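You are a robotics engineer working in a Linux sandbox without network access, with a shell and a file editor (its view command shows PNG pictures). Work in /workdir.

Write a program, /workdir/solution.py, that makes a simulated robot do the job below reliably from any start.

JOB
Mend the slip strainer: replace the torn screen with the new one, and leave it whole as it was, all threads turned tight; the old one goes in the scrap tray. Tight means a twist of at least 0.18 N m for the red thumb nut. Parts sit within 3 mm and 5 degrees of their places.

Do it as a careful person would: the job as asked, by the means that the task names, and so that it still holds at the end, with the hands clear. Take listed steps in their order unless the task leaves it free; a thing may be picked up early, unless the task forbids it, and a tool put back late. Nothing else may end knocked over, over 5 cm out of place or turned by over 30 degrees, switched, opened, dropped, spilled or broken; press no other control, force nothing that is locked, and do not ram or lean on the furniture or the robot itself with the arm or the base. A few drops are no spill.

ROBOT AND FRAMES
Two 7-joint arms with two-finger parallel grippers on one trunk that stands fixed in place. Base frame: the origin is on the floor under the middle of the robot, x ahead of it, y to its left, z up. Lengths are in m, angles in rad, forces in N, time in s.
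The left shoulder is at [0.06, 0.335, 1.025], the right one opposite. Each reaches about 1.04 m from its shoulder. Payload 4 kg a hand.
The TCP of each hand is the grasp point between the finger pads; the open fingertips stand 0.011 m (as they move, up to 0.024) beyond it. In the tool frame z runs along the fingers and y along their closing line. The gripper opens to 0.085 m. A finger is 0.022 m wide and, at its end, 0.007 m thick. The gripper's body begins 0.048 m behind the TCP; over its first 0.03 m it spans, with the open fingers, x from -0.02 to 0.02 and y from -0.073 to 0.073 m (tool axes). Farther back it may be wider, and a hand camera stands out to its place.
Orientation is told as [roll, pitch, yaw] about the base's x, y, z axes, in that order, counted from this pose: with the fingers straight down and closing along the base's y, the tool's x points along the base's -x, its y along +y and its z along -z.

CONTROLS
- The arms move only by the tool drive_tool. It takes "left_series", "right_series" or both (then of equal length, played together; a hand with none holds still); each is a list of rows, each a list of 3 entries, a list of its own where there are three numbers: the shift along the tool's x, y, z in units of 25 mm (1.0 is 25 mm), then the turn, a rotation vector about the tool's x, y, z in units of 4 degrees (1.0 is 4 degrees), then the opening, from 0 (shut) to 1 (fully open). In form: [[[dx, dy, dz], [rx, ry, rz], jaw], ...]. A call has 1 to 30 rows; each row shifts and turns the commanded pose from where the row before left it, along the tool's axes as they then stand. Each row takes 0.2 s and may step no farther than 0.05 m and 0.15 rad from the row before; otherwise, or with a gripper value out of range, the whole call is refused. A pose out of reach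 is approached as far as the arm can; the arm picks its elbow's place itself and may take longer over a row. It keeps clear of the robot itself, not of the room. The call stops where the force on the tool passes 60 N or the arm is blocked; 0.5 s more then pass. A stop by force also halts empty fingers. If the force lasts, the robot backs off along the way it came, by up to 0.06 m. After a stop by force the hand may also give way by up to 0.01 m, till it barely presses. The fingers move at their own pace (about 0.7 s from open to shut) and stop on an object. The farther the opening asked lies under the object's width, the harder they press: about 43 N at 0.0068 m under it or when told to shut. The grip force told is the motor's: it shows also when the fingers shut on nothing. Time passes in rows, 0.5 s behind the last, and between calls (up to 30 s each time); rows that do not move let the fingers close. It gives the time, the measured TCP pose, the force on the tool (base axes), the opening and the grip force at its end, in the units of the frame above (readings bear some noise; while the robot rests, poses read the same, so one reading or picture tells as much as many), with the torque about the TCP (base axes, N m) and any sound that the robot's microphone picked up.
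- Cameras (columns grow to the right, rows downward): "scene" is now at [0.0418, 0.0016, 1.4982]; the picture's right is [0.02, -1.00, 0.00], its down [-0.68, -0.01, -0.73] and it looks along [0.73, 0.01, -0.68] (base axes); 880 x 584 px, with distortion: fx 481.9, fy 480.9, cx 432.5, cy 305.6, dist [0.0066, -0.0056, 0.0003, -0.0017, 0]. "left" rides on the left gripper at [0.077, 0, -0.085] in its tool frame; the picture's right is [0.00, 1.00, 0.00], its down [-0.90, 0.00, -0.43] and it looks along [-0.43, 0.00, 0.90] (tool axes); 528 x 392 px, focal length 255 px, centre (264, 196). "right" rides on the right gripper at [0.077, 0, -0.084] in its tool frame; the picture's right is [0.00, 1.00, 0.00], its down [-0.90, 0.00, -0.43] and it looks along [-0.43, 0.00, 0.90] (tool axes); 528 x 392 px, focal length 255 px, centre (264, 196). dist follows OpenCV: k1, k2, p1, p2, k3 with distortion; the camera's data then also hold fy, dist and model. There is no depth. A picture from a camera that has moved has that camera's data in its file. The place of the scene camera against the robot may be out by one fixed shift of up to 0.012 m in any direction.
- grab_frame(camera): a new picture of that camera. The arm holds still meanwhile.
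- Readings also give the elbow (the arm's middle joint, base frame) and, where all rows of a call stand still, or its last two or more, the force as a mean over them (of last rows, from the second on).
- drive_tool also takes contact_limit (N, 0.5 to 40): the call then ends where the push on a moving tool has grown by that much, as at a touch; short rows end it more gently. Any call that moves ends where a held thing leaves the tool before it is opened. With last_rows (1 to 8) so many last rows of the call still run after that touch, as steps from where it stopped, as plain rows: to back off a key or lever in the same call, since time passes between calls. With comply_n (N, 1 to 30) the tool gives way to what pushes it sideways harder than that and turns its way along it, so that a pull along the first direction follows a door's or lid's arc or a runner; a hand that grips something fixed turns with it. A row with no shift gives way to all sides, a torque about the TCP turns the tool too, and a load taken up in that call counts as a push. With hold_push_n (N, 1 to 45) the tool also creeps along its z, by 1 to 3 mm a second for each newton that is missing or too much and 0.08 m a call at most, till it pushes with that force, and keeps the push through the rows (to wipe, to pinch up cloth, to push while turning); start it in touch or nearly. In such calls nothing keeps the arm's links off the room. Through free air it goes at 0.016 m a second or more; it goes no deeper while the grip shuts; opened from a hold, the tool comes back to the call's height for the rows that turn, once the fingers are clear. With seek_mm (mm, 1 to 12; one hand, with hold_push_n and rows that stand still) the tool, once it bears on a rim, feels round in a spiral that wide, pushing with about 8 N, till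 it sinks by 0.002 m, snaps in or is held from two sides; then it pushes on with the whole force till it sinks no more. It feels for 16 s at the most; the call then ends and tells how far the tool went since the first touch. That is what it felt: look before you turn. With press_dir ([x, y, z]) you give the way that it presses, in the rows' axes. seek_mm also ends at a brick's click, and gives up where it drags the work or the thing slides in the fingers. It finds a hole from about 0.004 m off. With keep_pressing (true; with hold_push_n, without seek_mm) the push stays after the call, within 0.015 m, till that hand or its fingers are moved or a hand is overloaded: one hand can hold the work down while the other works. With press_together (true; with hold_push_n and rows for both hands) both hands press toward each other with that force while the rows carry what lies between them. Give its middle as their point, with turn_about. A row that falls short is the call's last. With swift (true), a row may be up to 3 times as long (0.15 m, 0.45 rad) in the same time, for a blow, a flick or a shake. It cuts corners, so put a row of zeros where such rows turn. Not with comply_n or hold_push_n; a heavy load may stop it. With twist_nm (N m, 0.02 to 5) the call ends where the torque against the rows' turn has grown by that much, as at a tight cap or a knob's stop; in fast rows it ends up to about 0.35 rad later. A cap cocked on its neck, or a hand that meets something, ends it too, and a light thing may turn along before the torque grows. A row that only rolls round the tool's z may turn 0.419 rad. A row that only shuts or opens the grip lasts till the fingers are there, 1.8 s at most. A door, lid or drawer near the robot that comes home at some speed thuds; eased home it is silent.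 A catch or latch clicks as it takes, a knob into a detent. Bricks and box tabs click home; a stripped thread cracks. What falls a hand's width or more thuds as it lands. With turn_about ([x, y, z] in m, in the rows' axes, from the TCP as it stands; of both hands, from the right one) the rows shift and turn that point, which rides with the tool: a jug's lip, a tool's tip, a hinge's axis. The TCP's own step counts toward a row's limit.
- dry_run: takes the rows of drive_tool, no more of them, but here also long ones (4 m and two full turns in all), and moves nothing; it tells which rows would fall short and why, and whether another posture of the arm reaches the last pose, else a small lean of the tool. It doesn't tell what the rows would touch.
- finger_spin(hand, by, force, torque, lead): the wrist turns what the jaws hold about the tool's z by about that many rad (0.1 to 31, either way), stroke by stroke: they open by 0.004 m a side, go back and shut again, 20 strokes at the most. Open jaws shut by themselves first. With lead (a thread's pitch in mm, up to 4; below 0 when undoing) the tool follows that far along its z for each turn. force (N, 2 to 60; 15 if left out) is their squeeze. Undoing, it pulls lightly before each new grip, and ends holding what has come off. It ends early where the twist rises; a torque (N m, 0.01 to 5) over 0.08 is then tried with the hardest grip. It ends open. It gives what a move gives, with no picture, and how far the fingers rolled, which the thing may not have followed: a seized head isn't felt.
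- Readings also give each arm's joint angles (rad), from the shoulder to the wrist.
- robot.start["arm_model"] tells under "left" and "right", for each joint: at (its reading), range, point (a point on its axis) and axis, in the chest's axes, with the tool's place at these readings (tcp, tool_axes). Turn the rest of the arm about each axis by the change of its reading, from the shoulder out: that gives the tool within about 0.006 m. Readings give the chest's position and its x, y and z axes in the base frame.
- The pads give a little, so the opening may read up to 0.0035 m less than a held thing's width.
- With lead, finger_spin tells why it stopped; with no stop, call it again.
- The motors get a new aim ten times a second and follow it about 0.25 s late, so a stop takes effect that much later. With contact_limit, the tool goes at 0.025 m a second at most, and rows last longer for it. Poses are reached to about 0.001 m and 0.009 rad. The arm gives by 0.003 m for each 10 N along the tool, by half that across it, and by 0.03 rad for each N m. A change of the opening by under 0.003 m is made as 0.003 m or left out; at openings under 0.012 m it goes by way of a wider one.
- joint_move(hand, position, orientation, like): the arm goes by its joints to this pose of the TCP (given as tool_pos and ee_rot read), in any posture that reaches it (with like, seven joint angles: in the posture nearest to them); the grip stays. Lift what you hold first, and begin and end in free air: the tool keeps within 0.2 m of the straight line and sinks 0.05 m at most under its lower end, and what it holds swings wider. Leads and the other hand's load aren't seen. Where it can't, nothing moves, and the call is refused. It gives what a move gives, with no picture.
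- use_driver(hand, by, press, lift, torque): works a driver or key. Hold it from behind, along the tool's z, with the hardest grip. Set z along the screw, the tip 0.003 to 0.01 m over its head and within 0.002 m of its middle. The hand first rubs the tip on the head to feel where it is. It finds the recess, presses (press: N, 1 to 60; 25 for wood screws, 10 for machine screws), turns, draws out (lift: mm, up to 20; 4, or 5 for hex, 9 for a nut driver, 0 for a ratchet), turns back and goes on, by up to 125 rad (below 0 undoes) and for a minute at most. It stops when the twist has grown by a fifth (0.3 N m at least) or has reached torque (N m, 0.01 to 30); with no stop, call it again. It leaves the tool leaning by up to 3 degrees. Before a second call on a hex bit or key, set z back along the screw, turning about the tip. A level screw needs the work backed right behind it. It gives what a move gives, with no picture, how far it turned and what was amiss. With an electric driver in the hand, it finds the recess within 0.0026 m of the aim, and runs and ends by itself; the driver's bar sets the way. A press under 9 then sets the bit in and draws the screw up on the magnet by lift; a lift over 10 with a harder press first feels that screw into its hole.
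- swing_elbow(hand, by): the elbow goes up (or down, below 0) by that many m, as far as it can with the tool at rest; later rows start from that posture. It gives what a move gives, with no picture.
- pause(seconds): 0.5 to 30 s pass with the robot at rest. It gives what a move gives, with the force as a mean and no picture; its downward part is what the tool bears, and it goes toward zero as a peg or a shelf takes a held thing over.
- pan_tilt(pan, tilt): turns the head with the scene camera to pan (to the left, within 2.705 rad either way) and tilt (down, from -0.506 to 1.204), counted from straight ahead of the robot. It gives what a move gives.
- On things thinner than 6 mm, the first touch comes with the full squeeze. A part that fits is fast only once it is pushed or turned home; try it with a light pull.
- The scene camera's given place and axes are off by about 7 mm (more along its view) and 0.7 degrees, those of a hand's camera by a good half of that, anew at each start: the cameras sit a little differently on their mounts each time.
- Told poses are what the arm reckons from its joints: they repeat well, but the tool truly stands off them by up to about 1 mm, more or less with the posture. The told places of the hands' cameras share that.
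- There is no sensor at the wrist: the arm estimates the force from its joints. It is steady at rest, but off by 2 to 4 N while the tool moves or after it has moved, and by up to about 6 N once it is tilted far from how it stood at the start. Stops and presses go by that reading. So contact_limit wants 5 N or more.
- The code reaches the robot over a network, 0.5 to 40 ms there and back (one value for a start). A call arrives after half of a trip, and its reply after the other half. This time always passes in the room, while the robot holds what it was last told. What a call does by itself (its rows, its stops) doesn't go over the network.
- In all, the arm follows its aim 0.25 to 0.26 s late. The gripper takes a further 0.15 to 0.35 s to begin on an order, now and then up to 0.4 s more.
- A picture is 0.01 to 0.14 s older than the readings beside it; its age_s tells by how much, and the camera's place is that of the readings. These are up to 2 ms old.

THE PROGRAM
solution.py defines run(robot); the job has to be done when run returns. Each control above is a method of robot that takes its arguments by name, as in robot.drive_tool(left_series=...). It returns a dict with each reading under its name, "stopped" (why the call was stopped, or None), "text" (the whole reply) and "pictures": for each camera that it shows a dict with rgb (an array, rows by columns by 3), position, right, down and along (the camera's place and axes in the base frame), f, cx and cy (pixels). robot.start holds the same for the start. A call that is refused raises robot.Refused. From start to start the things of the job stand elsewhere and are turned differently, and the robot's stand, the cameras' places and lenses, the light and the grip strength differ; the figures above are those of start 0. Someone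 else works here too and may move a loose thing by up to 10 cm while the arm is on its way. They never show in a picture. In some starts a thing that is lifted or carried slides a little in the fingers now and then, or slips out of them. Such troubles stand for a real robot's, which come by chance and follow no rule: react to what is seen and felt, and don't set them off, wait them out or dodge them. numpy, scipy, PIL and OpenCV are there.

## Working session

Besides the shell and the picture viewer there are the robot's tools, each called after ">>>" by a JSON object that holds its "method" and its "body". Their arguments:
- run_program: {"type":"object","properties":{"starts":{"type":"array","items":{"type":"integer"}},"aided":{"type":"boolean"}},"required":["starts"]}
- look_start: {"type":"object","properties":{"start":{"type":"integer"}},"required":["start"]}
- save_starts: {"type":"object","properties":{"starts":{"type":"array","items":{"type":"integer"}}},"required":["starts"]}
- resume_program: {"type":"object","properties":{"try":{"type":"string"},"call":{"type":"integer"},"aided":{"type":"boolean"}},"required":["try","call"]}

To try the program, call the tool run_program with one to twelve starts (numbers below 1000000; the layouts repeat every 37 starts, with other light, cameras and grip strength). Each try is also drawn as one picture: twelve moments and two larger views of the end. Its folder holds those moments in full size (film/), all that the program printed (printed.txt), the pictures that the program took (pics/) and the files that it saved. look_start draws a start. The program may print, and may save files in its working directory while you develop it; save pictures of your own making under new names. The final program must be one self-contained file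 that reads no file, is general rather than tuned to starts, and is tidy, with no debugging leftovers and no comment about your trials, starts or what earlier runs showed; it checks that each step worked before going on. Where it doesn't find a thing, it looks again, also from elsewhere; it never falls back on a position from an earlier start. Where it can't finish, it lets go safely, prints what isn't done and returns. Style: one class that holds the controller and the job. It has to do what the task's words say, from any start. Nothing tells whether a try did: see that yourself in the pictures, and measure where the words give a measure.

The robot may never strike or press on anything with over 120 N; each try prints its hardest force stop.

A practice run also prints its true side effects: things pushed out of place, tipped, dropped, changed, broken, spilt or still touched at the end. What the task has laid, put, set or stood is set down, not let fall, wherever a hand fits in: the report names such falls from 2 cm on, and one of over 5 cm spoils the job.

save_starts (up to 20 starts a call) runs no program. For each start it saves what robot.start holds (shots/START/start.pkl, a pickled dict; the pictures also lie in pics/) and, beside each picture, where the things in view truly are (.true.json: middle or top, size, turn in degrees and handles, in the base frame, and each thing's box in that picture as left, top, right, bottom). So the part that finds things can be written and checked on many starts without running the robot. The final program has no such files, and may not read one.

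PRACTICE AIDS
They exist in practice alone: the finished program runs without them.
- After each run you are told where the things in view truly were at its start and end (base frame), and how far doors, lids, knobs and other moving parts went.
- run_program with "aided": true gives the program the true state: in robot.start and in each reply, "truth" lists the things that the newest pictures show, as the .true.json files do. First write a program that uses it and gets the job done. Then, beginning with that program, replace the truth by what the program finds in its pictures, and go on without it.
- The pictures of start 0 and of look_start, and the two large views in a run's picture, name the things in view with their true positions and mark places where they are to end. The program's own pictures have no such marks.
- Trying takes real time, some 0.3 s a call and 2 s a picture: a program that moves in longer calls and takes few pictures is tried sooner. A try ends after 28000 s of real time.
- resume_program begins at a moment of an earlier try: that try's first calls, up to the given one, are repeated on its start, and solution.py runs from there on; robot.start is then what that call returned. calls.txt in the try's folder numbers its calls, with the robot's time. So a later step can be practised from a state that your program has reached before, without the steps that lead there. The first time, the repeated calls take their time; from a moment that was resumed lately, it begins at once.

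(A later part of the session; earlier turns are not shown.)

```bash
cd /workdir && grep -n "TOSS\|= examine\|REFUSED\|!!\|plan\|hand_over\|joint_\|= close_in\|set_down" runs/013_start1007/log.txt | cut -c1-260
```

```text
93:    = plan brush bridge table right lean 0.25 [0.5900 0.2100 0.7960 y45 l0.0] (0.4s)
95:    > set_down first thumb nut table
116:    = set_down True (0.7s)
124:  = plan brush bridge table right lean 0.25 [0.5900 0.2100 0.7960 y45 l0.0] (0.3s)
125:  = plan first thumb nut table right lean 0.00 [0.5400 0.0600 0.7480 y-30 l0.0] (0.5s)
148:  = close_in True (1.2s)
161:TOSS first thumb nut [0.5611 0.1874 0.8247 y-63 l40.5]
178:  = examine first thumb nut False [0.5611 0.1874 0.8247 y-63 l40.5] ERR [-124.9, 78.4, -51.3] yaw -1.7 tilt 0 (1.7s)
189:  = examine first thumb nut True [0.4938 0.4680 0.7549 y95 l90.6] ERR [-0.2, -0.0, 0.9] yaw -1.9 tilt 90 (1.6s)
203:  = examine first thumb nut True [0.4930 0.4688 0.7546 y-117 l90.2] ERR [-1.0, 0.8, 0.6] yaw 11.4 tilt 90 (1.9s)
206:    = plan brush bridge table left lean 0.00 [0.6100 0.2200 0.7960 y165 l0.0] (0.3s)
207:    = plan first thumb nut table None (0.5s)
208:    = plan brush bridge table left lean 0.00 [0.6100 0.2200 0.7960 y165 l0.0] (0.3s)
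209:    = plan first thumb nut table None (0.4s)
210:    = plan_handover left lean 1.57 (0.8s)
230:    = close_in True (0.2s)
237:    = plan brush bridge table left lean 0.00 [0.6100 0.2200 0.7960 y165 l0.0] (0.3s)
239:    = plan brush bridge table left lean 0.00 [0.6100 0.2200 0.7960 y165 l0.0] (0.3s)
241:    > hand_over first thumb nut
249:      #134 joint_ l {'position': [0.5900228402039321, 0.01371748372381233, 1.142916819528742], 'orientation': [0.018953787195835403, 0.798745658454389, 1.598186222580994], 'like': [-0.394, 0.419, -0.894, 1.415, 0.323, 1.459, 0.0]} t 462 [0.5899 0.0137 1.14
255:      #138 joint_ r {'position': [0.5938450864661339, -0.09542700798909949, 1.2292790825734554], 'orientation': [-0.7579810650422885, -0.03270690414965727, -3.136507873604629], 'like': [-0.475, 0.543, -1.159, 1.415, 0.494, 1.499, 0.0]} t 474 [ 0.5939 -0.09
265:      #148 joint_ l {'position': [0.33, 0.47, 1.1], 'orientation': [0.0, 0.0, 1.2], 'like': [-0.394, 0.419, -0.894, 1.415, 0.323, 1.459, 0.0]} t 493 [0.3294 0.4706 1.0999] [-0.  -0.   1.2] F [1. 1. 1.] w 0.0449 j7 1.37  
267:      #150 joint_ r {'position': [0.5368190859887175, -0.03361435130901813, 1.13], 'orientation': [0.0, 0.0, -2.2779215305087464], 'like': [-0.475, 0.543, -1.159, 1.415, 0.494, 1.499, 0.0]} t 498 [ 0.5366 -0.0336  1.1299] [ 0.    0.   -2.28] F [ 2. -0.  1.
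272:    = plan brush bridge table right lean 0.25 [0.5900 0.2100 0.7960 y45 l0.0] (0.3s)
274:    > set_down first thumb nut table
299:    = set_down True (0.8s)
307:  = plan brush bridge table right lean 0.25 [0.5900 0.2100 0.7960 y45 l0.0] (0.3s)
308:  = plan first thumb nut table right lean 0.00 [0.5300 0.0500 0.7480 y165 l0.0] (0.5s)
330:  = close_in True (1.1s)
343:TOSS first thumb nut [0.5715 0.2001 0.8685 y118 l52.7]
361:  = examine first thumb nut True [0.5393 0.2597 0.7480 y-30 l0.0] ERR [-0.7, -0.3, 0.0] yaw -14.0 tilt 180 (2.5s)
377:  = examine first thumb nut True [0.5390 0.2605 0.7485 y-55 l178.2] ERR [-1.0, 0.5, 0.5] yaw 6.3 tilt 180 (2.0s)
380:    = plan brush bridge table left lean 0.00 [0.6300 0.2200 0.7960 y-135 l0.0] (0.3s)
381:    = plan first thumb nut table None (0.5s)
382:    = plan brush bridge table left lean 0.00 [0.6300 0.2200 0.7960 y-135 l0.0] (0.3s)
383:    = plan first thumb nut table None (0.5s)
384:    = plan_handover left lean 3.12 (0.5s)
401:    = close_in True (0.4s)
408:    = plan brush bridge table left lean 0.00 [0.6300 0.2200 0.7960 y-135 l0.0] (0.3s)
410:    = plan brush bridge table left lean 0.00 [0.6300 0.2200 0.7960 y-135 l0.0] (0.3s)
412:    > hand_over first thumb nut
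420:      #228 joint_ l {'position': [0.5897969234411498, 0.01873357408133715, 1.1292110104648014], 'orientation': [2.827724617272784, 1.5594581605518791, -1.8780367443623653], 'like': [-0.394, 0.419, -0.894, 1.415, 0.323, 1.459, 0.0]} t 643 [0.5897 0.0186 1.1
426:      #232 joint_ r {'position': [0.5887160972708173, -0.13763884084164052, 1.1303383978406178], 'orientation': [-1.5895160645058084, -0.03599053579340006, 3.133812782688742], 'like': [-0.475, 0.543, -1.159, 1.415, 0.494, 1.499, 0.0]} t 651 [ 0.5888 -0.137
435:      #241 joint_ l {'position': [0.33, 0.47, 1.1], 'orientation': [0.0, 0.0, 1.2], 'like': [-0.394, 0.419, -0.894, 1.415, 0.323, 1.459, 0.0]} t 671 [0.3299 0.4698 1.1   ] [0.  0.  1.2] F [ 1. -0.  0.] w 0.0449 j7 1.28  
437:      #243 joint_move REFUSED it found no way there; nothing moved
438:      !! hand_over InterruptedError the right arm cannot swing there
439:    !! place InterruptedError the right arm cannot swing there
440:  !! advance InterruptedError the right arm cannot swing there
447:    = plan brush bridge table left lean 0.30 [0.6100 0.2200 0.7960 y-15 l0.0] (0.3s)
449:    > set_down first thumb nut table
476:    = set_down True (1.0s)
484:  = plan brush bridge table left lean 0.00 [0.6100 0.2200 0.7960 y165 l0.0] (0.3s)
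485:  = plan first thumb nut table right lean 0.00 [0.5400 0.1000 0.7480 y-75 l0.0] (0.5s)
508:  = close_in True (1.4s)
521:TOSS first thumb nut [0.6273 0.1449 0.8039 y103 l56.1]
539:  = examine first thumb nut True [0.5956 0.1761 0.7480 y1 l0.0] ERR [-0.4, 0.1, 0.0] yaw 2.9 tilt 180 (2.3s)
555:  = examine first thumb nut True [0.5951 0.1766 0.7483 y149 l178.7] ERR [-0.9, 0.6, 0.3] yaw 16.0 tilt 180 (2.1s)
558:    = plan brush bridge table left lean 0.00 [0.6600 0.2100 0.7960 y150 l0.0] (0.3s)
559:    = plan first thumb nut table None (0.5s)
560:    = plan brush bridge table left lean 0.00 [0.6600 0.2100 0.7960 y150 l0.0] (0.3s)
561:    = plan first thumb nut table None (0.5s)
562:    = plan_handover left lean 3.12 (0.5s)
573:      !! close_in InterruptedError the first thumb nut is not where it was
574:    !! pick InterruptedError the first thumb nut is not where it was
575:  !! advance InterruptedError the first thumb nut is not where it was
589:  = examine first thumb nut True [0.6511 0.1681 0.7480 y-1 l0.0] ERR [-1.9, 0.1, 0.0] yaw -0.8 tilt 180 (2.3s)
604:  = examine first thumb nut True [0.6528 0.1684 0.7485 y-51 l177.9] ERR [-0.2, 0.4, 0.5] yaw -5.6 tilt 180 (2.5s)
607:    = plan brush bridge table right lean 0.25 [0.5600 0.1800 0.7960 y75 l0.0] (0.4s)
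608:    = plan first thumb nut table None (0.6s)
609:    = plan brush bridge table right lean 0.25 [0.5600 0.1800 0.7960 y75 l0.0] (0.4s)
610:    = plan first thumb nut table None (0.6s)
611:    = plan_handover left lean 3.13 (0.7s)
630:    = close_in True (0.3s)
637:    = plan brush bridge table right lean 0.25 [0.5600 0.1800 0.7960 y60 l0.0] (0.3s)
639:    = plan brush bridge table right lean 0.25 [0.5600 0.1800 0.7960 y60 l0.0] (0.4s)
641:    > hand_over first thumb nut
649:      #347 joint_ l {'position': [0.5899531824902576, 0.01813071855605573, 1.1301994073236552], 'orientation': [2.526168667447001, 1.5609959954793635, -2.1757686978794233], 'like': [-0.394, 0.419, -0.894, 1.415, 0.323, 1.459, 0.0]} t 874 [0.5899 0.0184 1.1
655:      #351 joint_ r {'position': [0.5890463456135193, -0.13836788750156126, 1.1310312226084704], 'orientation': [1.583146192423028, 0.019460928241562092, -0.007221177971778681], 'like': [-0.475, 0.543, -1.159, 1.415, 0.494, 1.499, 0.0]} t 892 [ 0.5894 -0.1
664:      #360 joint_ l {'position': [0.33, 0.47, 1.1], 'orientation': [0.0, 0.0, 1.2], 'like': [-0.394, 0.419, -0.894, 1.415, 0.323, 1.459, 0.0]} t 912 [0.3298 0.47   1.1   ] [-0.  -0.   1.2] F [ 1.  1. -1.] w 0.0449 j7 1.26  
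666:      #362 joint_move REFUSED it found no way there; nothing moved
667:      !! hand_over InterruptedError the right arm cannot swing there
668:    !! place InterruptedError the right arm cannot swing there
669:  !! advance InterruptedError the right arm cannot swing there
676:    = plan brush bridge table left lean 0.30 [0.6100 0.2200 0.7960 y-15 l0.0] (0.4s)
678:    > set_down first thumb nut table
691:      !! set_down InterruptedError the right hand does not reach its goal
692:    !! place InterruptedError the right hand does not reach its goal
693:  !! advance InterruptedError the right hand does not reach its goal
701:    = plan brush bridge table right lean 0.25 [0.5900 0.2100 0.7960 y45 l0.0] (0.4s)
703:    > set_down first thumb nut table
725:    = set_down True (0.9s)
733:  = plan brush bridge table right lean 0.25 [0.5900 0.2100 0.7960 y45 l0.0] (0.4s)
734:  = plan first thumb nut table right lean 0.00 [0.5400 0.0700 0.7480 y-15 l0.0] (0.6s)
755:  = close_in True (1.5s)
768:TOSS first thumb nut [0.5678 0.1949 0.8591 y73 l47.3]
786:  = examine first thumb nut True [0.5285 0.2580 0.7480 y-16 l0.0] ERR [-0.5, -0.0, 0.0] yaw -8.5 tilt 180 (2.5s)
800:  = examine first thumb nut True [0.5283 0.2588 0.7487 y51 l177.0] ERR [-0.7, 0.8, 0.7] yaw 13.4 tilt 180 (2.3s)
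803:    = plan brush bridge table left lean 0.00 [0.6300 0.2300 0.7960 y-135 l0.0] (0.4s)
804:    = plan first thumb nut table None (0.6s)
805:    = plan brush bridge table left lean 0.00 [0.6300 0.2300 0.7960 y-135 l0.0] (0.4s)
806:    = plan first thumb nut table None (0.5s)
807:    = plan_handover left lean 3.12 (0.6s)
825:    = close_in True (0.3s)
832:    = plan brush bridge table left lean 0.00 [0.6300 0.2300 0.7960 y-135 l0.0] (0.4s)
834:    = plan brush bridge table left lean 0.00 [0.6300 0.2300 0.7960 y-135 l0.0] (0.4s)
836:    > hand_over first thumb nut
844:      #450 joint_ l {'position': [0.5899656853341907, 0.016611256261216303, 1.130371396729987], 'orientation': [2.7932958948599573, 1.5509705580628794, -1.9111639833894316], 'like': [-0.394, 0.419, -0.894, 1.415, 0.323, 1.459, 0.0]} t 1089 [0.5895 0.0163 1
850:      #454 joint_ r {'position': [0.5891597849751605, -0.13719172391824436, 1.1281306499115475], 'orientation': [-1.5910696945035387, -0.03798979946881431, 3.134981783868118], 'like': [-0.475, 0.543, -1.159, 1.415, 0.494, 1.499, 0.0]} t 1100 [ 0.5894 -0.13
860:      #464 joint_ l {'position': [0.33, 0.47, 1.1], 'orientation': [0.0, 0.0, 1.2], 'like': [-0.394, 0.419, -0.894, 1.415, 0.323, 1.459, 0.0]} t 1121 [0.3297 0.4699 1.1003] [ 0.  -0.   1.2] F [ 2.  1. -0.] w 0.0449 j7 1.28  
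862:      #466 joint_move REFUSED it found no way there; nothing moved
863:      !! hand_over InterruptedError the right arm cannot swing there
864:    !! place InterruptedError the right arm cannot swing there
865:  !! advance InterruptedError the right arm cannot swing there
872:    = plan brush bridge table left lean 0.30 [0.6100 0.2200 0.7960 y-15 l0.0] (0.4s)
874:    > set_down first thumb nut table
900:    = set_down True (1.1s)
908:  = plan brush bridge table left lean 0.00 [0.6100 0.2200 0.7960 y165 l0.0] (0.4s)
909:  = plan first thumb nut table right lean 0.00 [0.5400 0.1100 0.7480 y120 l0.0] (0.6s)
931:  = close_in True (1.5s)
```

```bash
cd /workdir && sed -n '412,478p;655,702p' runs/013_start1007/log.txt | cut -c1-330 | sed "s/'position.*'like': \[[^]]*\]}//"
```

```text
    > hand_over first thumb nut
      #223 drive_ l10  t 628 [0.5389 0.2606 0.8903] [-0.02 -0.    2.85] F [ 2.  0. -0.] w 0.0277 j7 -0.44  
      #224 drive_ l12  t 630 [0.5829 0.0148 0.8899] [-0.   -0.    2.31] F [ 1.  2. -0.] w 0.0277 j7 -0.15  
      #225 drive_ l19  t 635 [0.5728 0.0216 1.1305] [-0.   -0.    2.31] F [ 1.  0. -0.] w 0.0277 j7 0.19  
      #226 drive_ l3  t 636 [0.5695 0.0136 1.1292] [0.   0.   2.27] F [ 2.  1. -0.] w 0.0277 j7 0.20  
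      #227 look left (pic 59)
      . fit first thumb nut n5 seen 0.57 agr 0.99 
      = watch_load [0.5699 0.0131 1.1105 y-107 l178.5] ERR [-0.1, 1.1, -0.5] yaw -11.8 tilt 179 hold [ 0.0006 -0.0001  0.0187] (0.2s)
      #228 joint_ l { t 643 [0.5897 0.0186 1.1286] [ 2.99  1.56 -1.72] F [-2.  2. -0.] w 0.0277 j7 2.00  
      #229 drive_ l3  t 644 [0.5899 0.0184 1.1297] [ 3.04  1.56 -1.66] F [-2.  3. -1.] w 0.0277 j7 2.00  
      #230 look left (pic 60)
      . fit first thumb nut n5 seen 0.47 agr 0.99 
      = watch_load [0.5899 -0.0002 1.1329 y132 l91.1] ERR [-0.1, -0.2, 1.9] yaw -3.5 tilt 89 hold [0.003  0.0002 0.0186] (0.2s)
      #231 drive_ r5  t 646 [ 0.3319 -0.4708  1.1013] [ 0.  -0.  -1.2] F [ 0. -0.  3.] w 0.0449 j7 1.56  
      #232 joint_ r { t 651 [ 0.5888 -0.1376  1.1302] [-1.59 -0.04  3.14] F [2. 2. 1.] w 0.0445 j7 0.11  
      #233 drive_ r3  t 652 [ 0.5889 -0.1376  1.13  ] [-1.6  -0.04  3.14] F [3. 3. 1.] w 0.0445 j7 0.11  
      #234 drive_ r8  t 655 [ 0.5897 -0.0476  1.1327] [-1.59 -0.03  3.13] F [2. 2. 2.] w 0.0445 j7 0.13  
      #235 drive_ r3  t 656 [ 0.5893 -0.0479  1.1315] [-1.6  -0.04  3.14] F [2. 2. 2.] w 0.0445 j7 0.12  
      #236 drive_ r7 {'contact_limit': 8} t 658 [ 0.589  -0.0175  1.1326] [-1.59 -0.03  3.14] F [2. 2. 2.] w 0.0445 j7 0.13  
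      #237 drive_ r3  t 659 [ 0.59   -0.0177  1.1325] [-1.59 -0.04  3.13] F [2. 2. 2.] w 0.0449 j7 0.14  
      #238 drive_ r5  t 661 [ 0.59   -0.0179  1.1321] [-1.58 -0.03  3.13] F [1. 2. 2.] w 0.0281 j7 0.13  
      #239 drive_ l5  t 663 [0.5899 0.0186 1.1299] [ 2.8   1.57 -1.91] F [-1.  2. -1.] w 0.0449 j7 1.98  
      #240 drive_ l12  t 666 [0.5892 0.119  1.129 ] [ 2.76  1.56 -1.95] F [-1.  2. -1.] w 0.0449 j7 1.94  
      #241 joint_ l { t 671 [0.3299 0.4698 1.1   ] [0.  0.  1.2] F [ 1. -0.  0.] w 0.0449 j7 1.28  
      #242 drive_ l3  t 672 [0.3297 0.4706 1.1   ] [-0.    0.    1.21] F [1. 0. 0.] w 0.0449 j7 1.29  
      #243 joint_move REFUSED it found no way there; nothing moved
      !! hand_over InterruptedError the right arm cannot swing there
    !! place InterruptedError the right arm cannot swing there
  !! advance InterruptedError the right arm cannot swing there
> advance first thumb nut table
  > place first thumb nut table
    #244 drive_ r6  t 674 [ 0.5905 -0.018   1.1511] [-1.59 -0.03  3.13] F [2. 2. 0.] w 0.0281 j7 0.11  
    #245 look right (pic 61)
    . fit first thumb nut n5 seen 0.64 agr 0.99 
    = watch_load [0.5909 -0.0009 1.1510 y133 l90.2] ERR [0.9, -0.9, 0.0] yaw -3.5 tilt 89 hold [0.0002 0.0003 0.0171] (0.2s)
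    = plan brush bridge table left lean 0.30 [0.6100 0.2200 0.7960 y-15 l0.0] (0.3s)
    = choose_goal table [0.5400 0.1000 0.7480 y165 l0.0] (0.5s)
    > set_down first thumb nut table
      #246 drive_ r3  t 675 [ 0.5879 -0.0125  1.1513] [-1.51 -0.04 -3.13] F [2. 2. 2.] w 0.0281 j7 0.04  
      #247 look right (pic 62)
      . fit first thumb nut n5 seen 0.66 agr 0.99 
      = watch_load [0.5878 0.0044 1.1502 y134 l85.4] ERR [0.8, -0.6, 0.2] yaw -6.9 tilt 85 hold [0.0003 0.0002 0.0169] (0.2s)
      #248 drive_ r17  t 680 [ 0.5875 -0.0126  0.9347] [-1.51 -0.04 -3.13] F [1. 2. 2.] w 0.0281 j7 0.33  
      #249 drive_ r15  t 683 [0.5399 0.0999 0.934 ] [-0.01 -0.01 -2.63] F [ 2. -1.  0.] w 0.0281 j7 -0.39  
      #250 look right (pic 63)
      . fit first thumb nut n5 seen 0.64 agr 0.99 
      = watch_load [0.5396 0.0997 0.9163 y166 l1.0] ERR [0.6, 0.7, 0.3] yaw -0.1 tilt 2 hold [-0.0002  0.0002  0.0177] (0.2s)
      #251 drive_ r12  t 686 [0.5403 0.1004 0.7899] [-0.01 -0.01 -2.63] F [0. 0. 2.] w 0.0281 j7 -0.45  
      #252 look right (pic 64)
      . fit first thumb nut n5 seen 0.58 agr 0.99 
      = watch_load [0.5392 0.0998 0.7719 y166 l1.3] ERR [-0.8, -0.2, -0.1] yaw -0.2 tilt 2 hold [-0.0011  0.0001  0.018 ] (0.2s)
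      #253 drive_ r3  t 687 [0.5408 0.1006 0.7903] [-0.03 -0.   -2.65] F [-0.  0.  3.] w 0.0281 j7 -0.45  
      #254 drive_ r3 {'contact_limit': 8} t 688 [0.5409 0.0993 0.7776] [-0.03  0.   -2.65] F [-1. -0.  2.] w 0.0281 j7 -0.46  
      #255 drive_ r3  t 690 [0.5413 0.1007 0.7785] [-0.03  0.   -2.65] F [-1. -1.  1.] w 0.0281 j7 -0.46  
      #256 drive_ r3  t 691 [0.5412 0.1007 0.7784] [-0.03  0.   -2.65] F [-1. -1.  1.] w 0.0281 j7 -0.46  
      #257 look right (pic 65)
      . fit first thumb nut n5 seen 0.51 agr 0.99 
      = watch_load [0.5412 0.1007 0.7610 y165 l1.0] ERR [0.2, 0.7, 1.0] yaw 0.3 tilt 0 hold [-0.      0.0005  0.0174] (0.2s)
      #258 drive_ r3  t 692 [0.5407 0.0995 0.7772] [-0.03 -0.01 -2.65] F [0. 0. 0.] w 0.0281 j7 -0.45  
      #259 drive_ r3  t 693 [0.5397 0.1002 0.777 ] [-0.04 -0.01 -2.66] F [ 1. -0.  0.] w 0.0281 j7 -0.46  
      #260 drive_ r14 {'contact_limit': 6} t 696 [0.5396 0.1002 0.766 ] [-0.02 -0.01 -2.66] F [0. 0. 3.] w 0.0281 j7 -0.47 stopped in row 12 (right hand): the force on the tool changed by as much as was asked; the commanded pose now lies on the row's line, as far along as the tool got 
      #261 look right (pic 66)
      . fit first thumb nut n5 seen 0.58 agr 0.99 
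      = watch_load [0.5390 0.1004 0.7483 y165 l0.4] ERR [0.0, 0.4, 0.3] yaw 0.6 tilt 1 hold [-0.0003  0.      0.0177] (0.2s)
    = set_down True (1.0s)
    #262 drive_ r5  t 698 [0.5398 0.0995 0.7661] [-0.02 -0.01 -2.66] F [1. 1. 2.] w 0.0449 j7 -0.47  
    #263 drive_ r5  t 700 [0.5404 0.0989 0.7962] [-0.02 -0.01 -2.66] F [-0.  1.  0.] w 0.0449 j7 -0.46  
      #351 joint_ r { t 892 [ 0.5894 -0.1386  1.1311] [ 1.58  0.02 -0.  ] F [-1.  1.  2.] w 0.0452 j7 -2.47  
      #352 drive_ r3  t 894 [ 0.5894 -0.1386  1.1312] [ 1.58  0.02 -0.  ] F [-0.  2.  2.] w 0.0452 j7 -2.48  
      #353 drive_ r9  t 896 [ 0.59   -0.0477  1.1318] [ 1.58  0.02 -0.01] F [3. 2. 3.] w 0.0452 j7 -2.45  
      #354 drive_ r3  t 897 [ 0.5888 -0.0487  1.133 ] [ 1.58  0.02 -0.01] F [3. 3. 2.] w 0.0452 j7 -2.46  
      #355 drive_ r7 {'contact_limit': 8} t 899 [ 0.5899 -0.0182  1.1323] [ 1.58  0.02 -0.01] F [2. 2. 0.] w 0.0452 j7 -2.45  
      #356 drive_ r3  t 900 [ 0.5902 -0.0185  1.1322] [ 1.58  0.02 -0.  ] F [1. 2. 0.] w 0.0452 j7 -2.46  
      #357 drive_ r5  t 902 [ 0.59   -0.0187  1.1315] [ 1.58  0.02 -0.  ] F [1. 1. 0.] w 0.0281 j7 -2.46  
      #358 drive_ l5  t 904 [0.5902 0.0175 1.1308] [ 2.58  1.56 -2.12] F [-2.  3. -1.] w 0.0449 j7 2.00  
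      #359 drive_ l12  t 907 [0.5881 0.1177 1.1296] [ 2.57  1.56 -2.12] F [-2.  2. -1.] w 0.0449 j7 1.94  
      #360 joint_ l { t 912 [0.3298 0.47   1.1   ] [-0.  -0.   1.2] F [ 1.  1. -1.] w 0.0449 j7 1.26  
      #361 drive_ l3  t 913 [0.3301 0.4698 1.1002] [0.  0.  1.2] F [ 1. -0.  0.] w 0.0449 j7 1.30  
      #362 joint_move REFUSED it found no way there; nothing moved
      !! hand_over InterruptedError the right arm cannot swing there
    !! place InterruptedError the right arm cannot swing there
  !! advance InterruptedError the right arm cannot swing there
> advance first thumb nut table
  > place first thumb nut table
    #363 drive_ r6  t 915 [ 0.5899 -0.0188  1.1504] [ 1.58  0.02 -0.  ] F [1. 3. 1.] w 0.0281 j7 -2.50  
    #364 look right (pic 92)
    . fit first thumb nut n5 seen 0.55 agr 0.99 
    = watch_load [0.5903 -0.0005 1.1504 y-0 l90.5] ERR [0.3, -0.5, 0.4] yaw -1.2 tilt 89 hold [-0.0004 -0.0003  0.0183] (0.2s)
    = plan brush bridge table left lean 0.30 [0.6100 0.2200 0.7960 y-15 l0.0] (0.4s)
    = choose_goal table [0.5400 0.1000 0.7480 y-30 l0.0] (0.6s)
    > set_down first thumb nut table
      #365 drive_ r30  t 918 [ 0.588  -0.0188  1.1497] [1.58 0.02 0.6 ] F [2. 2. 2.] w 0.0281 j7 -3.06  
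      #366 drive_ r24  t 918 [ 0.5869 -0.019   1.1491] [1.58 0.02 0.61] F [2. 2. 2.] w 0.0281 j7 -3.06  
      #367 drive_ r7  t 920 [ 0.5893 -0.0166  1.1507] [1.56 0.02 0.09] F [1. 3. 1.] w 0.0281 j7 -2.59  
      #368 look right (pic 93)
      . fit first thumb nut n5 seen 0.65 agr 0.99 
      = watch_load [0.5877 0.0015 1.1505 y5 l88.8] ERR [-0.3, -0.5, -0.5] yaw -1.8 tilt 88 hold [ 0.     -0.      0.0181] (0.2s)
      #369 drive_ r16  t 924 [ 0.5892 -0.0163  0.9544] [1.56 0.02 0.09] F [1. 2. 2.] w 0.0281 j7 -2.22  
      #370 drive_ r30  t 929 [ 0.5454 -0.0075  0.9545] [1.34 0.02 0.86] F [1. 2. 1.] w 0.0281 j7 -2.98  
      #371 drive_ r20  t 930 [ 0.5442 -0.0071  0.9546] [1.33 0.01 0.87] F [2. 2. 2.] w 0.0281 j7 -2.96  
      #372 drive_ r18  t 934 [0.5414 0.0668 0.9541] [ 0.42  0.   -0.1 ] F [-1.  0.  3.] w 0.0281 j7 -3.06  
      #373 drive_ r7  t 935 [0.5414 0.0665 0.9543] [ 0.42  0.   -0.1 ] F [-1.  0.  3.] w 0.0281 j7 -3.06  
      #374 drive_ r7  t 936 [0.5414 0.0665 0.9543] [ 0.42  0.   -0.1 ] F [-1.  0.  3.] w 0.0281 j7 -3.06  
      !! set_down InterruptedError the right hand does not reach its goal
    !! place InterruptedError the right hand does not reach its goal
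  !! advance InterruptedError the right hand does not reach its goal
> advance first thumb nut table
  > place first thumb nut table
    #375 drive_ r6  t 937 [0.5402 0.065  0.9639] [ 0.43  0.   -0.1 ] F [2. 2. 3.] w 0.0281 j7 -3.06  
    #376 drive_ r4  t 938 [0.5402 0.0655 0.9689] [ 0.43 -0.   -0.1 ] F [1. 1. 2.] w 0.0281 j7 -3.07  
    #377 look right (pic 94)
    . fit first thumb nut n5 seen 0.70 agr 0.99 
    = watch_load [0.5412 0.0732 0.9517 y-5 l23.5] ERR [0.2, 0.2, -0.3] yaw 2.2 tilt 23 hold [-0.0002 -0.0001  0.0189] (0.2s)
    = plan brush bridge table right lean 0.25 [0.5900 0.2100 0.7960 y45 l0.0] (0.4s)
    = choose_goal table [0.5400 0.0700 0.7480 y-15 l0.0] (0.6s)
```

```bash
cd /workdir && for s in 1009 1010 1012; do echo == $s; grep -n "TOSS\|= examine\|REFUSED\|!! [a-z_]* \|plan_h\|plan first\|hand_over\|= close_in\|= set_down" runs/013_start$s/log.txt | grep -v "!! \(pick\|place\|advance\)" | cut -c1-200; done
```

```text
== 1009
123:    = set_down True (0.7s)
132:  = plan first thumb nut table left lean 0.00 [0.5900 0.2500 0.7480 y-120 l0.0] (0.5s)
152:  = close_in True (1.1s)
165:TOSS first thumb nut [0.6685 -0.0848 0.8837 y73 l57.2]
180:  = examine first thumb nut True [0.6229 -0.1007 0.7548 y157 l90.4] ERR [0.9, 1.3, 0.8] yaw 7.5 tilt 90 (1.8s)
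200:  = examine first thumb nut True [0.6220 -0.1014 0.7548 y104 l89.7] ERR [0.0, 0.6, 0.8] yaw 0.4 tilt 90 (1.9s)
204:    = plan first thumb nut table right lean 0.77 [0.5800 0.2500 0.7480 y-165 l0.0] (0.5s)
223:    = close_in True (0.3s)
234:    > hand_over first thumb nut
242:      #133 joint_move REFUSED it found no way there; nothing moved
243:      !! hand_over InterruptedError the right arm cannot swing there
268:    = set_down False (0.5s)
276:    = set_down False (0.2s)
284:    = set_down False (0.2s)
292:    = set_down False (0.2s)
300:    = set_down False (0.2s)
303:    > hand_over first thumb nut
311:      #156 joint_move REFUSED it found no way there; nothing moved
312:      !! hand_over InterruptedError the right arm cannot swing there
350:    = set_down True (0.8s)
359:  = plan first thumb nut table left lean 0.00 [0.5400 -0.0900 0.7480 y135 l0.0] (0.5s)
383:  = close_in True (1.1s)
395:TOSS first thumb nut [0.6562 -0.0818 0.8814 y117 l46.5]
410:  = examine first thumb nut False [0.6562 -0.0818 0.8814 y117 l46.5] ERR [49.2, -78.8, 5.4] yaw 14.3 tilt 0 (2.4s)
427:  = examine first thumb nut False [0.6562 -0.0818 0.8814 y117 l46.5] ERR [49.2, -78.8, 5.4] yaw 14.3 tilt 0 (2.2s)
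439:  = examine first thumb nut False [0.6562 -0.0818 0.8814 y117 l46.5] ERR [49.2, -78.8, 5.4] yaw 14.3 tilt 0 (2.4s)
451:  = examine first thumb nut False [0.6562 -0.0818 0.8814 y117 l46.5] ERR [49.2, -78.8, 5.4] yaw 14.3 tilt 0 (2.0s)
463:  = examine first thumb nut False [0.6562 -0.0818 0.8814 y117 l46.5] ERR [49.2, -78.8, 5.4] yaw 14.3 tilt 0 (2.2s)
475:  = examine first thumb nut False [0.6562 -0.0818 0.8814 y117 l46.5] ERR [49.2, -78.8, 5.4] yaw 14.3 tilt 0 (2.5s)
488:  = examine first thumb nut False [0.6562 -0.0818 0.8814 y117 l46.5] ERR [49.2, -78.8, 5.4] yaw 14.3 tilt 0 (2.5s)
503:  = examine first thumb nut False [0.6562 -0.0818 0.8814 y117 l46.5] ERR [49.2, -78.8, 5.4] yaw 14.3 tilt 0 (1.8s)
517:  = examine first thumb nut False [0.6562 -0.0818 0.8814 y117 l46.5] ERR [49.2, -78.8, 5.4] yaw 14.3 tilt 0 (1.6s)
518:  !! find RuntimeError the first thumb nut is nowhere to be seen
== 1010
120:    = set_down True (0.7s)
129:  = plan first thumb nut table right lean 0.00 [0.5700 -0.0800 0.7480 y-45 l0.0] (0.5s)
150:  = close_in True (1.2s)
163:TOSS first thumb nut [0.6347 0.1141 0.9187 y-77 l40.9]
181:  = examine first thumb nut True [0.6160 0.1186 0.8279 y170 l71.4] ERR [-5.0, 4.6, 5.9] yaw 3.2 tilt 27 (1.9s)
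195:  = examine first thumb nut True [0.6207 0.1137 0.8222 y36 l25.4] ERR [-0.3, -0.3, 0.2] yaw 4.1 tilt 27 (1.9s)
199:    = plan first thumb nut table None (0.5s)
201:    = plan first thumb nut table None (0.5s)
202:    = plan_handover left lean 0.00 (0.7s)
209:      !! close_in InterruptedError the first thumb nut is not where it was
225:  = examine first thumb nut True [0.6218 0.1126 0.8230 y38 l32.3] ERR [0.8, -1.4, 1.0] yaw 5.6 tilt 27 (1.8s)
239:  = examine first thumb nut True [0.6210 0.1134 0.8219 y-98 l25.9] ERR [0.0, -0.6, -0.1] yaw 5.0 tilt 27 (2.0s)
243:    = plan first thumb nut table None (0.5s)
245:    = plan first thumb nut table None (0.5s)
246:    = plan_handover left lean 0.45 (0.7s)
257:      !! close_in InterruptedError the left hand does not reach its goal
274:  = examine first thumb nut True [0.6206 0.1235 0.8096 y-10 l65.4] ERR [-1.4, 15.5, -9.4] yaw 0.2 tilt 0 (1.8s)
288:  = examine first thumb nut True [0.6195 0.1091 0.8202 y-31 l46.1] ERR [-2.5, 1.1, 1.2] yaw -20.8 tilt 0 (1.9s)
292:    = plan first thumb nut table None (0.5s)
294:    = plan first thumb nut table None (0.5s)
295:    = plan_handover left lean 1.09 (0.7s)
302:      !! close_in InterruptedError the first thumb nut is not where it was
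318:  = examine first thumb nut True [0.6208 0.1241 0.8096 y-141 l67.8] ERR [-1.2, 16.1, -9.4] yaw 4.0 tilt 0 (1.8s)
332:  = examine first thumb nut True [0.6220 0.1202 0.8033 y-155 l66.4] ERR [-0.0, 12.2, -15.7] yaw -9.9 tilt 0 (1.9s)
336:    = plan first thumb nut table None (0.5s)
338:    = plan first thumb nut table None (0.5s)
339:    = plan_handover left lean 1.44 (0.8s)
346:      !! close_in InterruptedError the first thumb nut is not where it was
363:  = examine first thumb nut True [0.6195 0.1214 0.8126 y-75 l65.7] ERR [-2.5, 13.4, -6.4] yaw -20.3 tilt 0 (2.3s)
377:  = examine first thumb nut True [0.6222 0.1208 0.8033 y73 l67.3] ERR [0.2, 12.8, -15.7] yaw -7.4 tilt 0 (2.6s)
381:    = plan first thumb nut table None (0.6s)
383:    = plan first thumb nut table None (0.7s)
384:    = plan_handover left lean 1.44 (1.0s)
392:      !! close_in InterruptedError the first thumb nut is not where it was
== 1012
123:    = set_down True (0.8s)
132:  = plan first thumb nut table left lean 0.00 [0.5400 0.2600 0.7480 y45 l0.0] (0.6s)
153:  = close_in True (1.2s)
165:TOSS first thumb nut [0.6796 0.3468 0.9109 y-27 l46.5]
183:  = examine first thumb nut True [0.6254 0.3012 0.7730 y72 l11.7] ERR [1.4, -0.8, 1.0] yaw 21.6 tilt 0 (1.9s)
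197:  = examine first thumb nut True [0.6249 0.3019 0.7747 y94 l6.3] ERR [0.9, -0.1, 2.7] yaw -1.2 tilt 0 (1.8s)
201:    = plan first thumb nut table left lean 0.09 [0.7500 0.2200 0.7480 y45 l0.0] (0.6s)
224:    = close_in True (0.3s)
256:    = set_down True (0.7s)
265:  = plan first thumb nut table left lean 0.30 [0.7600 0.2100 0.7480 y75 l0.0] (0.6s)
287:  = close_in True (1.1s)
301:TOSS first thumb nut [0.6804 0.3440 0.9146 y-27 l40.1]
319:  = examine first thumb nut True [0.7052 0.2736 0.7546 y102 l91.6] ERR [1.2, -0.4, 0.6] yaw 13.8 tilt 90 (1.8s)
333:  = examine first thumb nut True [0.7048 0.2742 0.7603 y34 l87.0] ERR [0.8, 0.2, 6.3] yaw -9.1 tilt 90 (1.7s)
337:    = plan first thumb nut table None (0.5s)
339:    = plan first thumb nut table None (0.5s)
340:    = plan_handover left lean 1.22 (0.9s)
355:      !! close_in InterruptedError the left hand met something on its way down
374:  = examine first thumb nut True [0.7046 0.2737 0.7544 y-153 l85.6] ERR [0.6, -0.3, 0.4] yaw -16.0 tilt 90 (2.3s)
388:  = examine first thumb nut True [0.7049 0.2739 0.7574 y22 l87.0] ERR [0.9, -0.1, 3.4] yaw -21.2 tilt 90 (2.2s)
392:    = plan first thumb nut table None (0.7s)
394:    = plan first thumb nut table None (0.7s)
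395:    = plan_handover left lean 1.21 (1.1s)
412:      !! close_in InterruptedError the left hand met something on its way down
432:  = examine first thumb nut True [0.7000 0.2740 0.7548 y89 l89.3] ERR [-4.0, 0.0, 0.8] yaw 0.8 tilt 90 (1.9s)
446:  = examine first thumb nut True [0.7047 0.2734 0.7544 y-152 l87.8] ERR [0.7, -0.6, 0.4] yaw -15.4 tilt 90 (1.8s)
450:    = plan first thumb nut table None (0.6s)
452:    = plan first thumb nut table None (0.8s)
453:    = plan_handover left lean 1.53 (0.9s)
469:      !! close_in InterruptedError the left hand met something on its way down
489:  = examine first thumb nut True [0.7000 0.2740 0.7547 y4 l89.1] ERR [-4.0, -0.0, 0.7] yaw 5.6 tilt 90 (2.5s)
503:  = examine first thumb nut True [0.7050 0.2739 0.7538 y-160 l87.8] ERR [1.0, -0.1, -0.2] yaw 22.4 tilt 90 (1.7s)
507:    = plan first thumb nut table None (0.6s)
509:    = plan first thumb nut table None (0.5s)
510:    = plan_handover left lean 1.23 (0.8s)
526:      !! close_in InterruptedError the left hand met something on its way down
546:  = examine first thumb nut True [0.7002 0.2742 0.7549 y87 l88.8] ERR [-3.8, 0.2, 0.9] yaw -0.5 tilt 90 (2.1s)
560:  = examine first thumb nut True [0.7000 0.2739 0.7544 y-151 l89.1] ERR [-4.0, -0.1, 0.4] yaw -14.4 tilt 90 (1.8s)
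564:    = plan first thumb nut table None (0.6s)
566:    = plan first thumb nut table None (0.6s)
567:    = plan_handover left lean 1.86 (0.7s)
579:      !! close_in InterruptedError the first thumb nut is not where it was
```

```bash
cd /workdir && sed -n '200,356p' runs/013_start1009/log.txt | cut -c1-230 | sed "s/'position.*'like': \[[^]]*\]}//"
```

```text
  = examine first thumb nut True [0.6220 -0.1014 0.7548 y104 l89.7] ERR [0.0, 0.6, 0.8] yaw 0.4 tilt 90 (1.9s)
> advance first thumb nut table
  > pick first thumb nut table
    = plan brush bridge table left lean 0.25 [0.7300 0.0700 0.7960 y-60 l0.0] (0.3s)
    = plan first thumb nut table right lean 0.77 [0.5800 0.2500 0.7480 y-165 l0.0] (0.5s)
    > close_in first thumb nut
      #114 drive_ r4  t 417 [ 0.5807 -0.1179  0.8599] [ 0.    0.35 -2.75] F [-2. -0.  0.] w 0.0853 j7 -0.22  
      #115 drive_ r14  t 421 [ 0.653  -0.1133  0.8595] [-0.35  0.78 -1.58] F [ 0.  1. -0.] w 0.0452 j7 1.42  
      #116 look right (pic 29)
      . fit first thumb nut n1 seen 0.83 agr 0.99 
      = track first thumb nut True [0.6221 -0.1008 0.7548 y105 l90.1] ERR [0.1, 1.2, 0.8] yaw 0.7 tilt 90 (0.0s)
      #117 drive_ r6  t 422 [ 0.6389 -0.1165  0.8017] [-0.36  0.78 -1.58] F [-2.  0. -1.] w 0.0452 j7 1.47  
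      #118 look right (pic 30)
      . fit first thumb nut n1 seen 0.64 agr 0.99 
      = track first thumb nut True [0.6227 -0.1012 0.7548 y104 l90.1] ERR [0.7, 0.8, 0.8] yaw 0.5 tilt 90 (0.0s)
      #119 drive_ r3  t 424 [ 0.6386 -0.1165  0.8017] [-0.35  0.77 -1.58] F [-1.  1. -1.] w 0.0452 j7 1.46  
      #120 drive_ r3  t 425 [ 0.6386 -0.1166  0.8016] [-0.35  0.78 -1.58] F [-1.  2. -1.] w 0.0452 j7 1.46  
      #121 drive_ r7 {'contact_limit': 8} t 427 [ 0.6308 -0.1183  0.7716] [-0.36  0.78 -1.59] F [0. 1. 1.] w 0.0452 j7 1.49  
      #122 drive_ r3  t 428 [ 0.632  -0.1184  0.773 ] [-0.35  0.78 -1.58] F [-0.  1. -0.] w 0.0452 j7 1.49  
      #123 drive_ r3  t 429 [ 0.6319 -0.1182  0.7718] [-0.35  0.78 -1.58] F [-0.  1. -1.] w 0.0452 j7 1.49  
      #124 look right (pic 31)
      . fit first thumb nut n1 seen 0.73 agr 0.99 
      = track first thumb nut True [0.6225 -0.1012 0.7548 y105 l90.2] ERR [0.5, 0.8, 0.8] yaw 0.8 tilt 90 (0.0s)
    = close_in True (0.3s)
    #125 drive_ r5  t 431 [ 0.632  -0.1183  0.7722] [-0.35  0.78 -1.58] F [-1.  0.  1.] w 0.0295 j7 1.49  
  > place first thumb nut table
    #126 drive_ r6  t 433 [ 0.6316 -0.1187  0.79  ] [-0.35  0.78 -1.58] F [ 0.  1. -0.] w 0.0288 j7 1.47  
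    #127 look right (pic 32)
    . fit first thumb nut n5 seen 0.68 agr 0.96 
    = watch_load [0.6216 -0.0990 0.7734 y105 l99.3] ERR [-1.4, 3.0, 2.4] yaw 0.0 tilt 90 hold [ 0.0024 -0.0007  0.0275] (0.2s)
    = plan brush bridge table left lean 0.25 [0.7300 0.0700 0.7960 y-60 l0.0] (0.3s)
    = choose_goal table None (0.4s)
    = plan brush bridge table left lean 0.25 [0.7300 0.0700 0.7960 y-60 l0.0] (0.3s)
    = choose_goal table None (0.5s)
    > hand_over first thumb nut
      #128 drive_ r12  t 437 [ 0.6309 -0.1183  0.9397] [-0.35  0.78 -1.58] F [0. 1. 1.] w 0.0288 j7 1.35  
      #129 drive_ r12  t 440 [ 0.5921 -0.0063  0.9398] [-0.01  0.04 -2.23] F [-2. -0. -1.] w 0.0288 j7 0.14  
      #130 drive_ r15  t 443 [ 0.5797 -0.0132  1.1304] [-0.01  0.04 -2.23] F [-2.  1. -2.] w 0.0288 j7 0.29  
      #131 drive_ r3  t 444 [ 0.5688 -0.0141  1.1315] [-0.    0.   -2.28] F [-2.  1.  0.] w 0.0288 j7 0.24  
      #132 look right (pic 33)
      . fit first thumb nut n5 seen 0.72 agr 0.99 
      = watch_load [0.5689 -0.0132 1.1053 y66 l44.0] ERR [0.9, 1.8, 1.3] yaw 12.6 tilt 44 hold [ 0.0007 -0.0005  0.0262] (0.2s)
      #133 joint_move REFUSED it found no way there; nothing moved
      !! hand_over InterruptedError the right arm cannot swing there
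    !! place InterruptedError the right arm cannot swing there
  !! advance InterruptedError the right arm cannot swing there
> advance first thumb nut table
  > place first thumb nut table
    #134 drive_ r6  t 446 [ 0.5586 -0.0207  1.1491] [-0.    0.   -2.28] F [-1. -1.  0.] w 0.0288 j7 0.26  
    #135 look right (pic 34)
    . fit first thumb nut n5 seen 0.74 agr 0.99 
    = watch_load [0.5583 -0.0202 1.1229 y65 l43.9] ERR [0.3, 1.8, 0.9] yaw 12.3 tilt 44 hold [ 0.     -0.0005  0.0262] (0.2s)
    = plan brush bridge table right lean 0.00 [0.6900 -0.0700 0.7960 y180 l0.0] (0.3s)
    = choose_goal table [0.5400 -0.0900 0.7480 y150 l0.0] (0.5s)
    > set_down first thumb nut table
      #136 drive_ r3  t 449 [ 0.5488 -0.0285  1.1466] [ 0.   -0.03 -2.2 ] F [-1. -0. -1.] w 0.0288 j7 0.40  
      #137 look right (pic 35)
      . fit first thumb nut n5 seen 0.73 agr 0.99 
      = watch_load [0.5483 -0.0289 1.1204 y70 l41.8] ERR [0.3, 2.1, 0.4] yaw 11.8 tilt 42 hold [ 0.0003 -0.0002  0.0262] (0.2s)
      #138 drive_ r18  t 453 [ 0.5488 -0.028   0.9096] [-0.   -0.04 -2.2 ] F [-0. -0. -1.] w 0.0288 j7 0.38  
      #139 drive_ r15  t 456 [ 0.5284 -0.0771  0.9101] [ 0.03 -0.77 -0.82] F [-1.  1.  0.] w 0.0288 j7 0.93  
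      #140 look right (pic 36)
      . fit first thumb nut n5 seen 0.75 agr 0.99 
      = watch_load [0.5414 -0.0896 0.8906 y149 l0.4] ERR [-1.6, 1.4, -1.4] yaw 3.4 tilt 0 hold [0.0005 0.0001 0.0265] (0.2s)
      #141 drive_ r10  t 459 [ 0.5263 -0.0771  0.7913] [ 0.02 -0.76 -0.81] F [-2.  0.  0.] w 0.0288 j7 0.72  
      #142 look right (pic 37)
      . fit first thumb nut n5 seen 0.43 agr 0.92 
      = watch_load [0.5328 -0.0831 0.7774 y149 l14.8] ERR [-8.2, 7.9, 4.4] yaw 3.4 tilt 0 hold [0.0032 0.0002 0.0162] (0.2s)
    = set_down False (0.5s)
    = plan brush bridge table right lean 0.25 [0.7000 -0.0700 0.7960 y-165 l0.0] (0.3s)
    = choose_goal table [0.5400 -0.0900 0.7480 y150 l0.0] (0.5s)
    > set_down first thumb nut table
      #143 drive_ r5  t 461 [ 0.5362 -0.0867  0.7915] [ 0.02 -0.5  -0.8 ] F [-3. -1.  0.] w 0.0288 j7 0.98  
      #144 look right (pic 38)
      . fit first thumb nut n5 seen 0.67 agr 0.99 
      = watch_load [0.5423 -0.0920 0.7702 y150 l15.1] ERR [-4.7, 5.0, 1.2] yaw 4.2 tilt 15 hold [0.0032 0.0002 0.0225] (0.2s)
    = set_down False (0.2s)
    = plan brush bridge table right lean 0.25 [0.7000 -0.0700 0.7960 y-165 l0.0] (0.3s)
    = choose_goal table [0.5400 -0.0900 0.7480 y150 l0.0] (0.5s)
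    > set_down first thumb nut table
      #145 drive_ r5  t 463 [ 0.53   -0.0814  0.7912] [ 0.03 -0.77 -0.8 ] F [-2.  0. -0.] w 0.0288 j7 0.72  
      #146 look right (pic 39)
      . fit first thumb nut n5 seen 0.46 agr 0.94 
      = watch_load [0.5381 -0.0886 0.7765 y149 l13.2] ERR [-6.9, 6.4, 3.5] yaw 1.5 tilt 0 hold [0.0024 0.0003 0.0181] (0.2s)
    = set_down False (0.2s)
    = plan brush bridge table right lean 0.25 [0.7000 -0.0700 0.7960 y-165 l0.0] (0.3s)
    = choose_goal table [0.5400 -0.0900 0.7480 y150 l0.0] (0.5s)
    > set_down first thumb nut table
      #147 drive_ r4  t 465 [ 0.5342 -0.0852  0.7922] [-0.   -0.54 -0.76] F [-1. -1.  1.] w 0.0288 j7 0.97  
      #148 look right (pic 40)
      . fit first thumb nut n5 seen 0.64 agr 0.99 
      = watch_load [0.5412 -0.0913 0.7707 y152 l13.2] ERR [-4.8, 4.7, 0.7] yaw 4.8 tilt 13 hold [0.003  0.0004 0.0232] (0.2s)
    = set_down False (0.2s)
    = plan brush bridge table right lean 0.25 [0.7000 -0.0700 0.7960 y-165 l0.0] (0.3s)
    = choose_goal table [0.5400 -0.0900 0.7480 y150 l0.0] (0.5s)
    > set_down first thumb nut table
      #149 drive_ r4  t 467 [ 0.5304 -0.0806  0.7915] [ 0.03 -0.77 -0.81] F [-1. -1.  2.] w 0.0288 j7 0.72  
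      #150 look right (pic 41)
      . fit first thumb nut n5 seen 0.44 agr 0.93 
      = watch_load [0.5510 -0.0997 0.7677 y149 l9.6] ERR [6.0, -4.7, -5.3] yaw 2.5 tilt 0 hold [-0.0037  0.0006  0.0366] (0.2s)
    = set_down False (0.2s)
    = plan brush bridge table right lean 0.25 [0.7000 -0.0700 0.7960 y-165 l0.0] (0.3s)
    = choose_goal table None (0.5s)
    > hand_over first thumb nut
      #151 drive_ r12  t 471 [ 0.53   -0.0812  0.9401] [ 0.03 -0.76 -0.81] F [0. 0. 1.] w 0.0288 j7 0.99  
      #152 drive_ r15  t 474 [ 0.5714 -0.0147  0.9402] [ 0.   -0.04 -2.2 ] F [-1. -1. -1.] w 0.0288 j7 0.37  
      #153 drive_ r15  t 478 [ 0.5601 -0.0218  1.1284] [ 0.01 -0.04 -2.2 ] F [-1.  1. -0.] w 0.0288 j7 0.39  
      #154 drive_ r3  t 479 [ 0.5692 -0.0137  1.1293] [-0.    0.   -2.28] F [-2.  0.  1.] w 0.0288 j7 0.31  
      #155 look right (pic 42)
      . fit first thumb nut n5 seen 0.74 agr 0.99 
      = watch_load [0.5667 -0.0171 1.0970 y66 l43.1] ERR [-1.3, -2.1, -5.0] yaw 13.9 tilt 44 hold [-0.0043  0.0004  0.0323] (0.2s)
      #156 joint_move REFUSED it found no way there; nothing moved
      !! hand_over InterruptedError the right arm cannot swing there
    !! place InterruptedError the right arm cannot swing there
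  !! advance InterruptedError the right arm cannot swing there
> advance first thumb nut table
  > place first thumb nut table
    #157 drive_ r6  t 481 [ 0.5589 -0.0197  1.1468] [-0.    0.   -2.28] F [-1. -0. -1.] w 0.0288 j7 0.31  
    #158 look right (pic 43)
    . fit first thumb nut n5 seen 0.73 agr 0.98 
    = watch_load [0.5576 -0.0215 1.1177 y65 l43.3] ERR [-0.4, -0.5, -2.3] yaw 13.3 tilt 44 hold [-0.0022  0.0003  0.0291] (0.2s)
    = plan brush bridge table right lean 0.00 [0.6900 -0.0700 0.7960 y180 l0.0] (0.3s)
    = choose_goal table [0.5400 -0.0900 0.7480 y150 l0.0] (0.5s)
    > set_down first thumb nut table
      #159 drive_ r3  t 483 [ 0.5502 -0.0277  1.1458] [-0.   -0.03 -2.2 ] F [-0. -1. -0.] w 0.0288 j7 0.39  
      #160 look right (pic 44)
      . fit first thumb nut n5 seen 0.73 agr 0.99 
      = watch_load [0.5494 -0.0289 1.1185 y69 l41.5] ERR [0.4, 1.1, -0.5] yaw 12.2 tilt 42 hold [-0.0005  0.      0.0274] (0.2s)
      #161 drive_ r18  t 487 [ 0.5494 -0.0276  0.9087] [-0.   -0.04 -2.2 ] F [-2. -0. -1.] w 0.0288 j7 0.38  
      #162 drive_ r15  t 490 [ 0.5247 -0.0748  0.9084] [ 0.03 -0.75 -0.82] F [-1. -0.  2.] w 0.0288 j7 0.93  
      #163 look right (pic 45)
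      . fit first thumb nut n5 seen 0.73 agr 0.99 
      = watch_load [0.5377 -0.0870 0.8890 y149 l0.5] ERR [-1.3, 2.0, -1.0] yaw 3.4 tilt 1 hold [0.0003 0.0003 0.0264] (0.2s)
      #164 drive_ r10  t 493 [ 0.5243 -0.0761  0.7919] [ 0.03 -0.75 -0.81] F [-2.  0.  0.] w 0.0288 j7 0.72  
      #165 look right (pic 46)
      . fit first thumb nut n5 seen 0.55 agr 0.97 
      = watch_load [0.5372 -0.0877 0.7729 y149 l0.3] ERR [-1.8, 2.3, -0.1] yaw 3.5 tilt 0 hold [0.0004 0.0006 0.0257] (0.2s)
      #166 drive_ r3  t 494 [ 0.5267 -0.0786  0.7923] [ 0.01 -0.75 -0.79] F [-2.  1.  0.] w 0.0288 j7 0.74  
      #167 drive_ r3 {'contact_limit': 8} t 495 [ 0.5277 -0.0791  0.7786] [ 0.03 -0.75 -0.8 ] F [-2.  0.  2.] w 0.0288 j7 0.70  
      #168 drive_ r3  t 497 [ 0.5271 -0.0777  0.779 ] [ 0.02 -0.75 -0.79] F [-1.  0.  1.] w 0.0288 j7 0.71  
      #169 drive_ r3  t 498 [ 0.527  -0.0787  0.7793] [ 0.02 -0.75 -0.79] F [-1.  1.  2.] w 0.0288 j7 0.71  
      #170 look right (pic 47)
      . fit first thumb nut n5 seen 0.55 agr 0.98 
      = watch_load [0.5401 -0.0903 0.7598 y150 l0.3] ERR [-0.9, 1.7, -0.2] yaw 3.2 tilt 1 hold [0.0005 0.0006 0.0262] (0.2s)
      #171 drive_ r3  t 499 [ 0.5267 -0.0776  0.7802] [ 0.03 -0.76 -0.8 ] F [-2.  0.  1.] w 0.0288 j7 0.70  
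      #172 drive_ r3  t 500 [ 0.5269 -0.0786  0.779 ] [ 0.03 -0.76 -0.8 ] F [-2.  1.  0.] w 0.0288 j7 0.70  
      #173 drive_ r14 {'contact_limit': 6} t 503 [ 0.5273 -0.0782  0.7668] [ 0.02 -0.75 -0.79] F [-1.  0.  2.] w 0.0288 j7 0.70 stopped in row 13 (right hand): the force on the tool changed by as much as was asked; the commanded p
      #174 look right (pic 48)
      . fit first thumb nut n5 seen 0.71 agr 0.99 
      = watch_load [0.5399 -0.0893 0.7475 y150 l0.2] ERR [-2.1, 2.7, -0.5] yaw 3.2 tilt 0 hold [0.001  0.0006 0.0255] (0.2s)
    = set_down True (0.8s)
    #175 drive_ r5  t 505 [ 0.5273 -0.0782  0.7669] [ 0.02 -0.75 -0.79] F [-1.  0.  1.] w 0.0455 j7 0.70  
    #176 drive_ r6  t 507 [ 0.5259 -0.0784  0.7969] [ 0.02 -0.75 -0.79] F [-1.  0.  1.] w 0.0455 j7 0.74  
    #177 look right (pic 49)
    . fit first thumb nut n1 seen 0.89 agr 0.99 
    . fit first thumb nut n4 seen 0.89 agr 0.99 
    = track first thumb nut True [0.5405 -0.0902 0.7480 y149 l0.0] ERR [-1.5, 1.8, 0.0] yaw 2.2 tilt 0 (0.3s)
```

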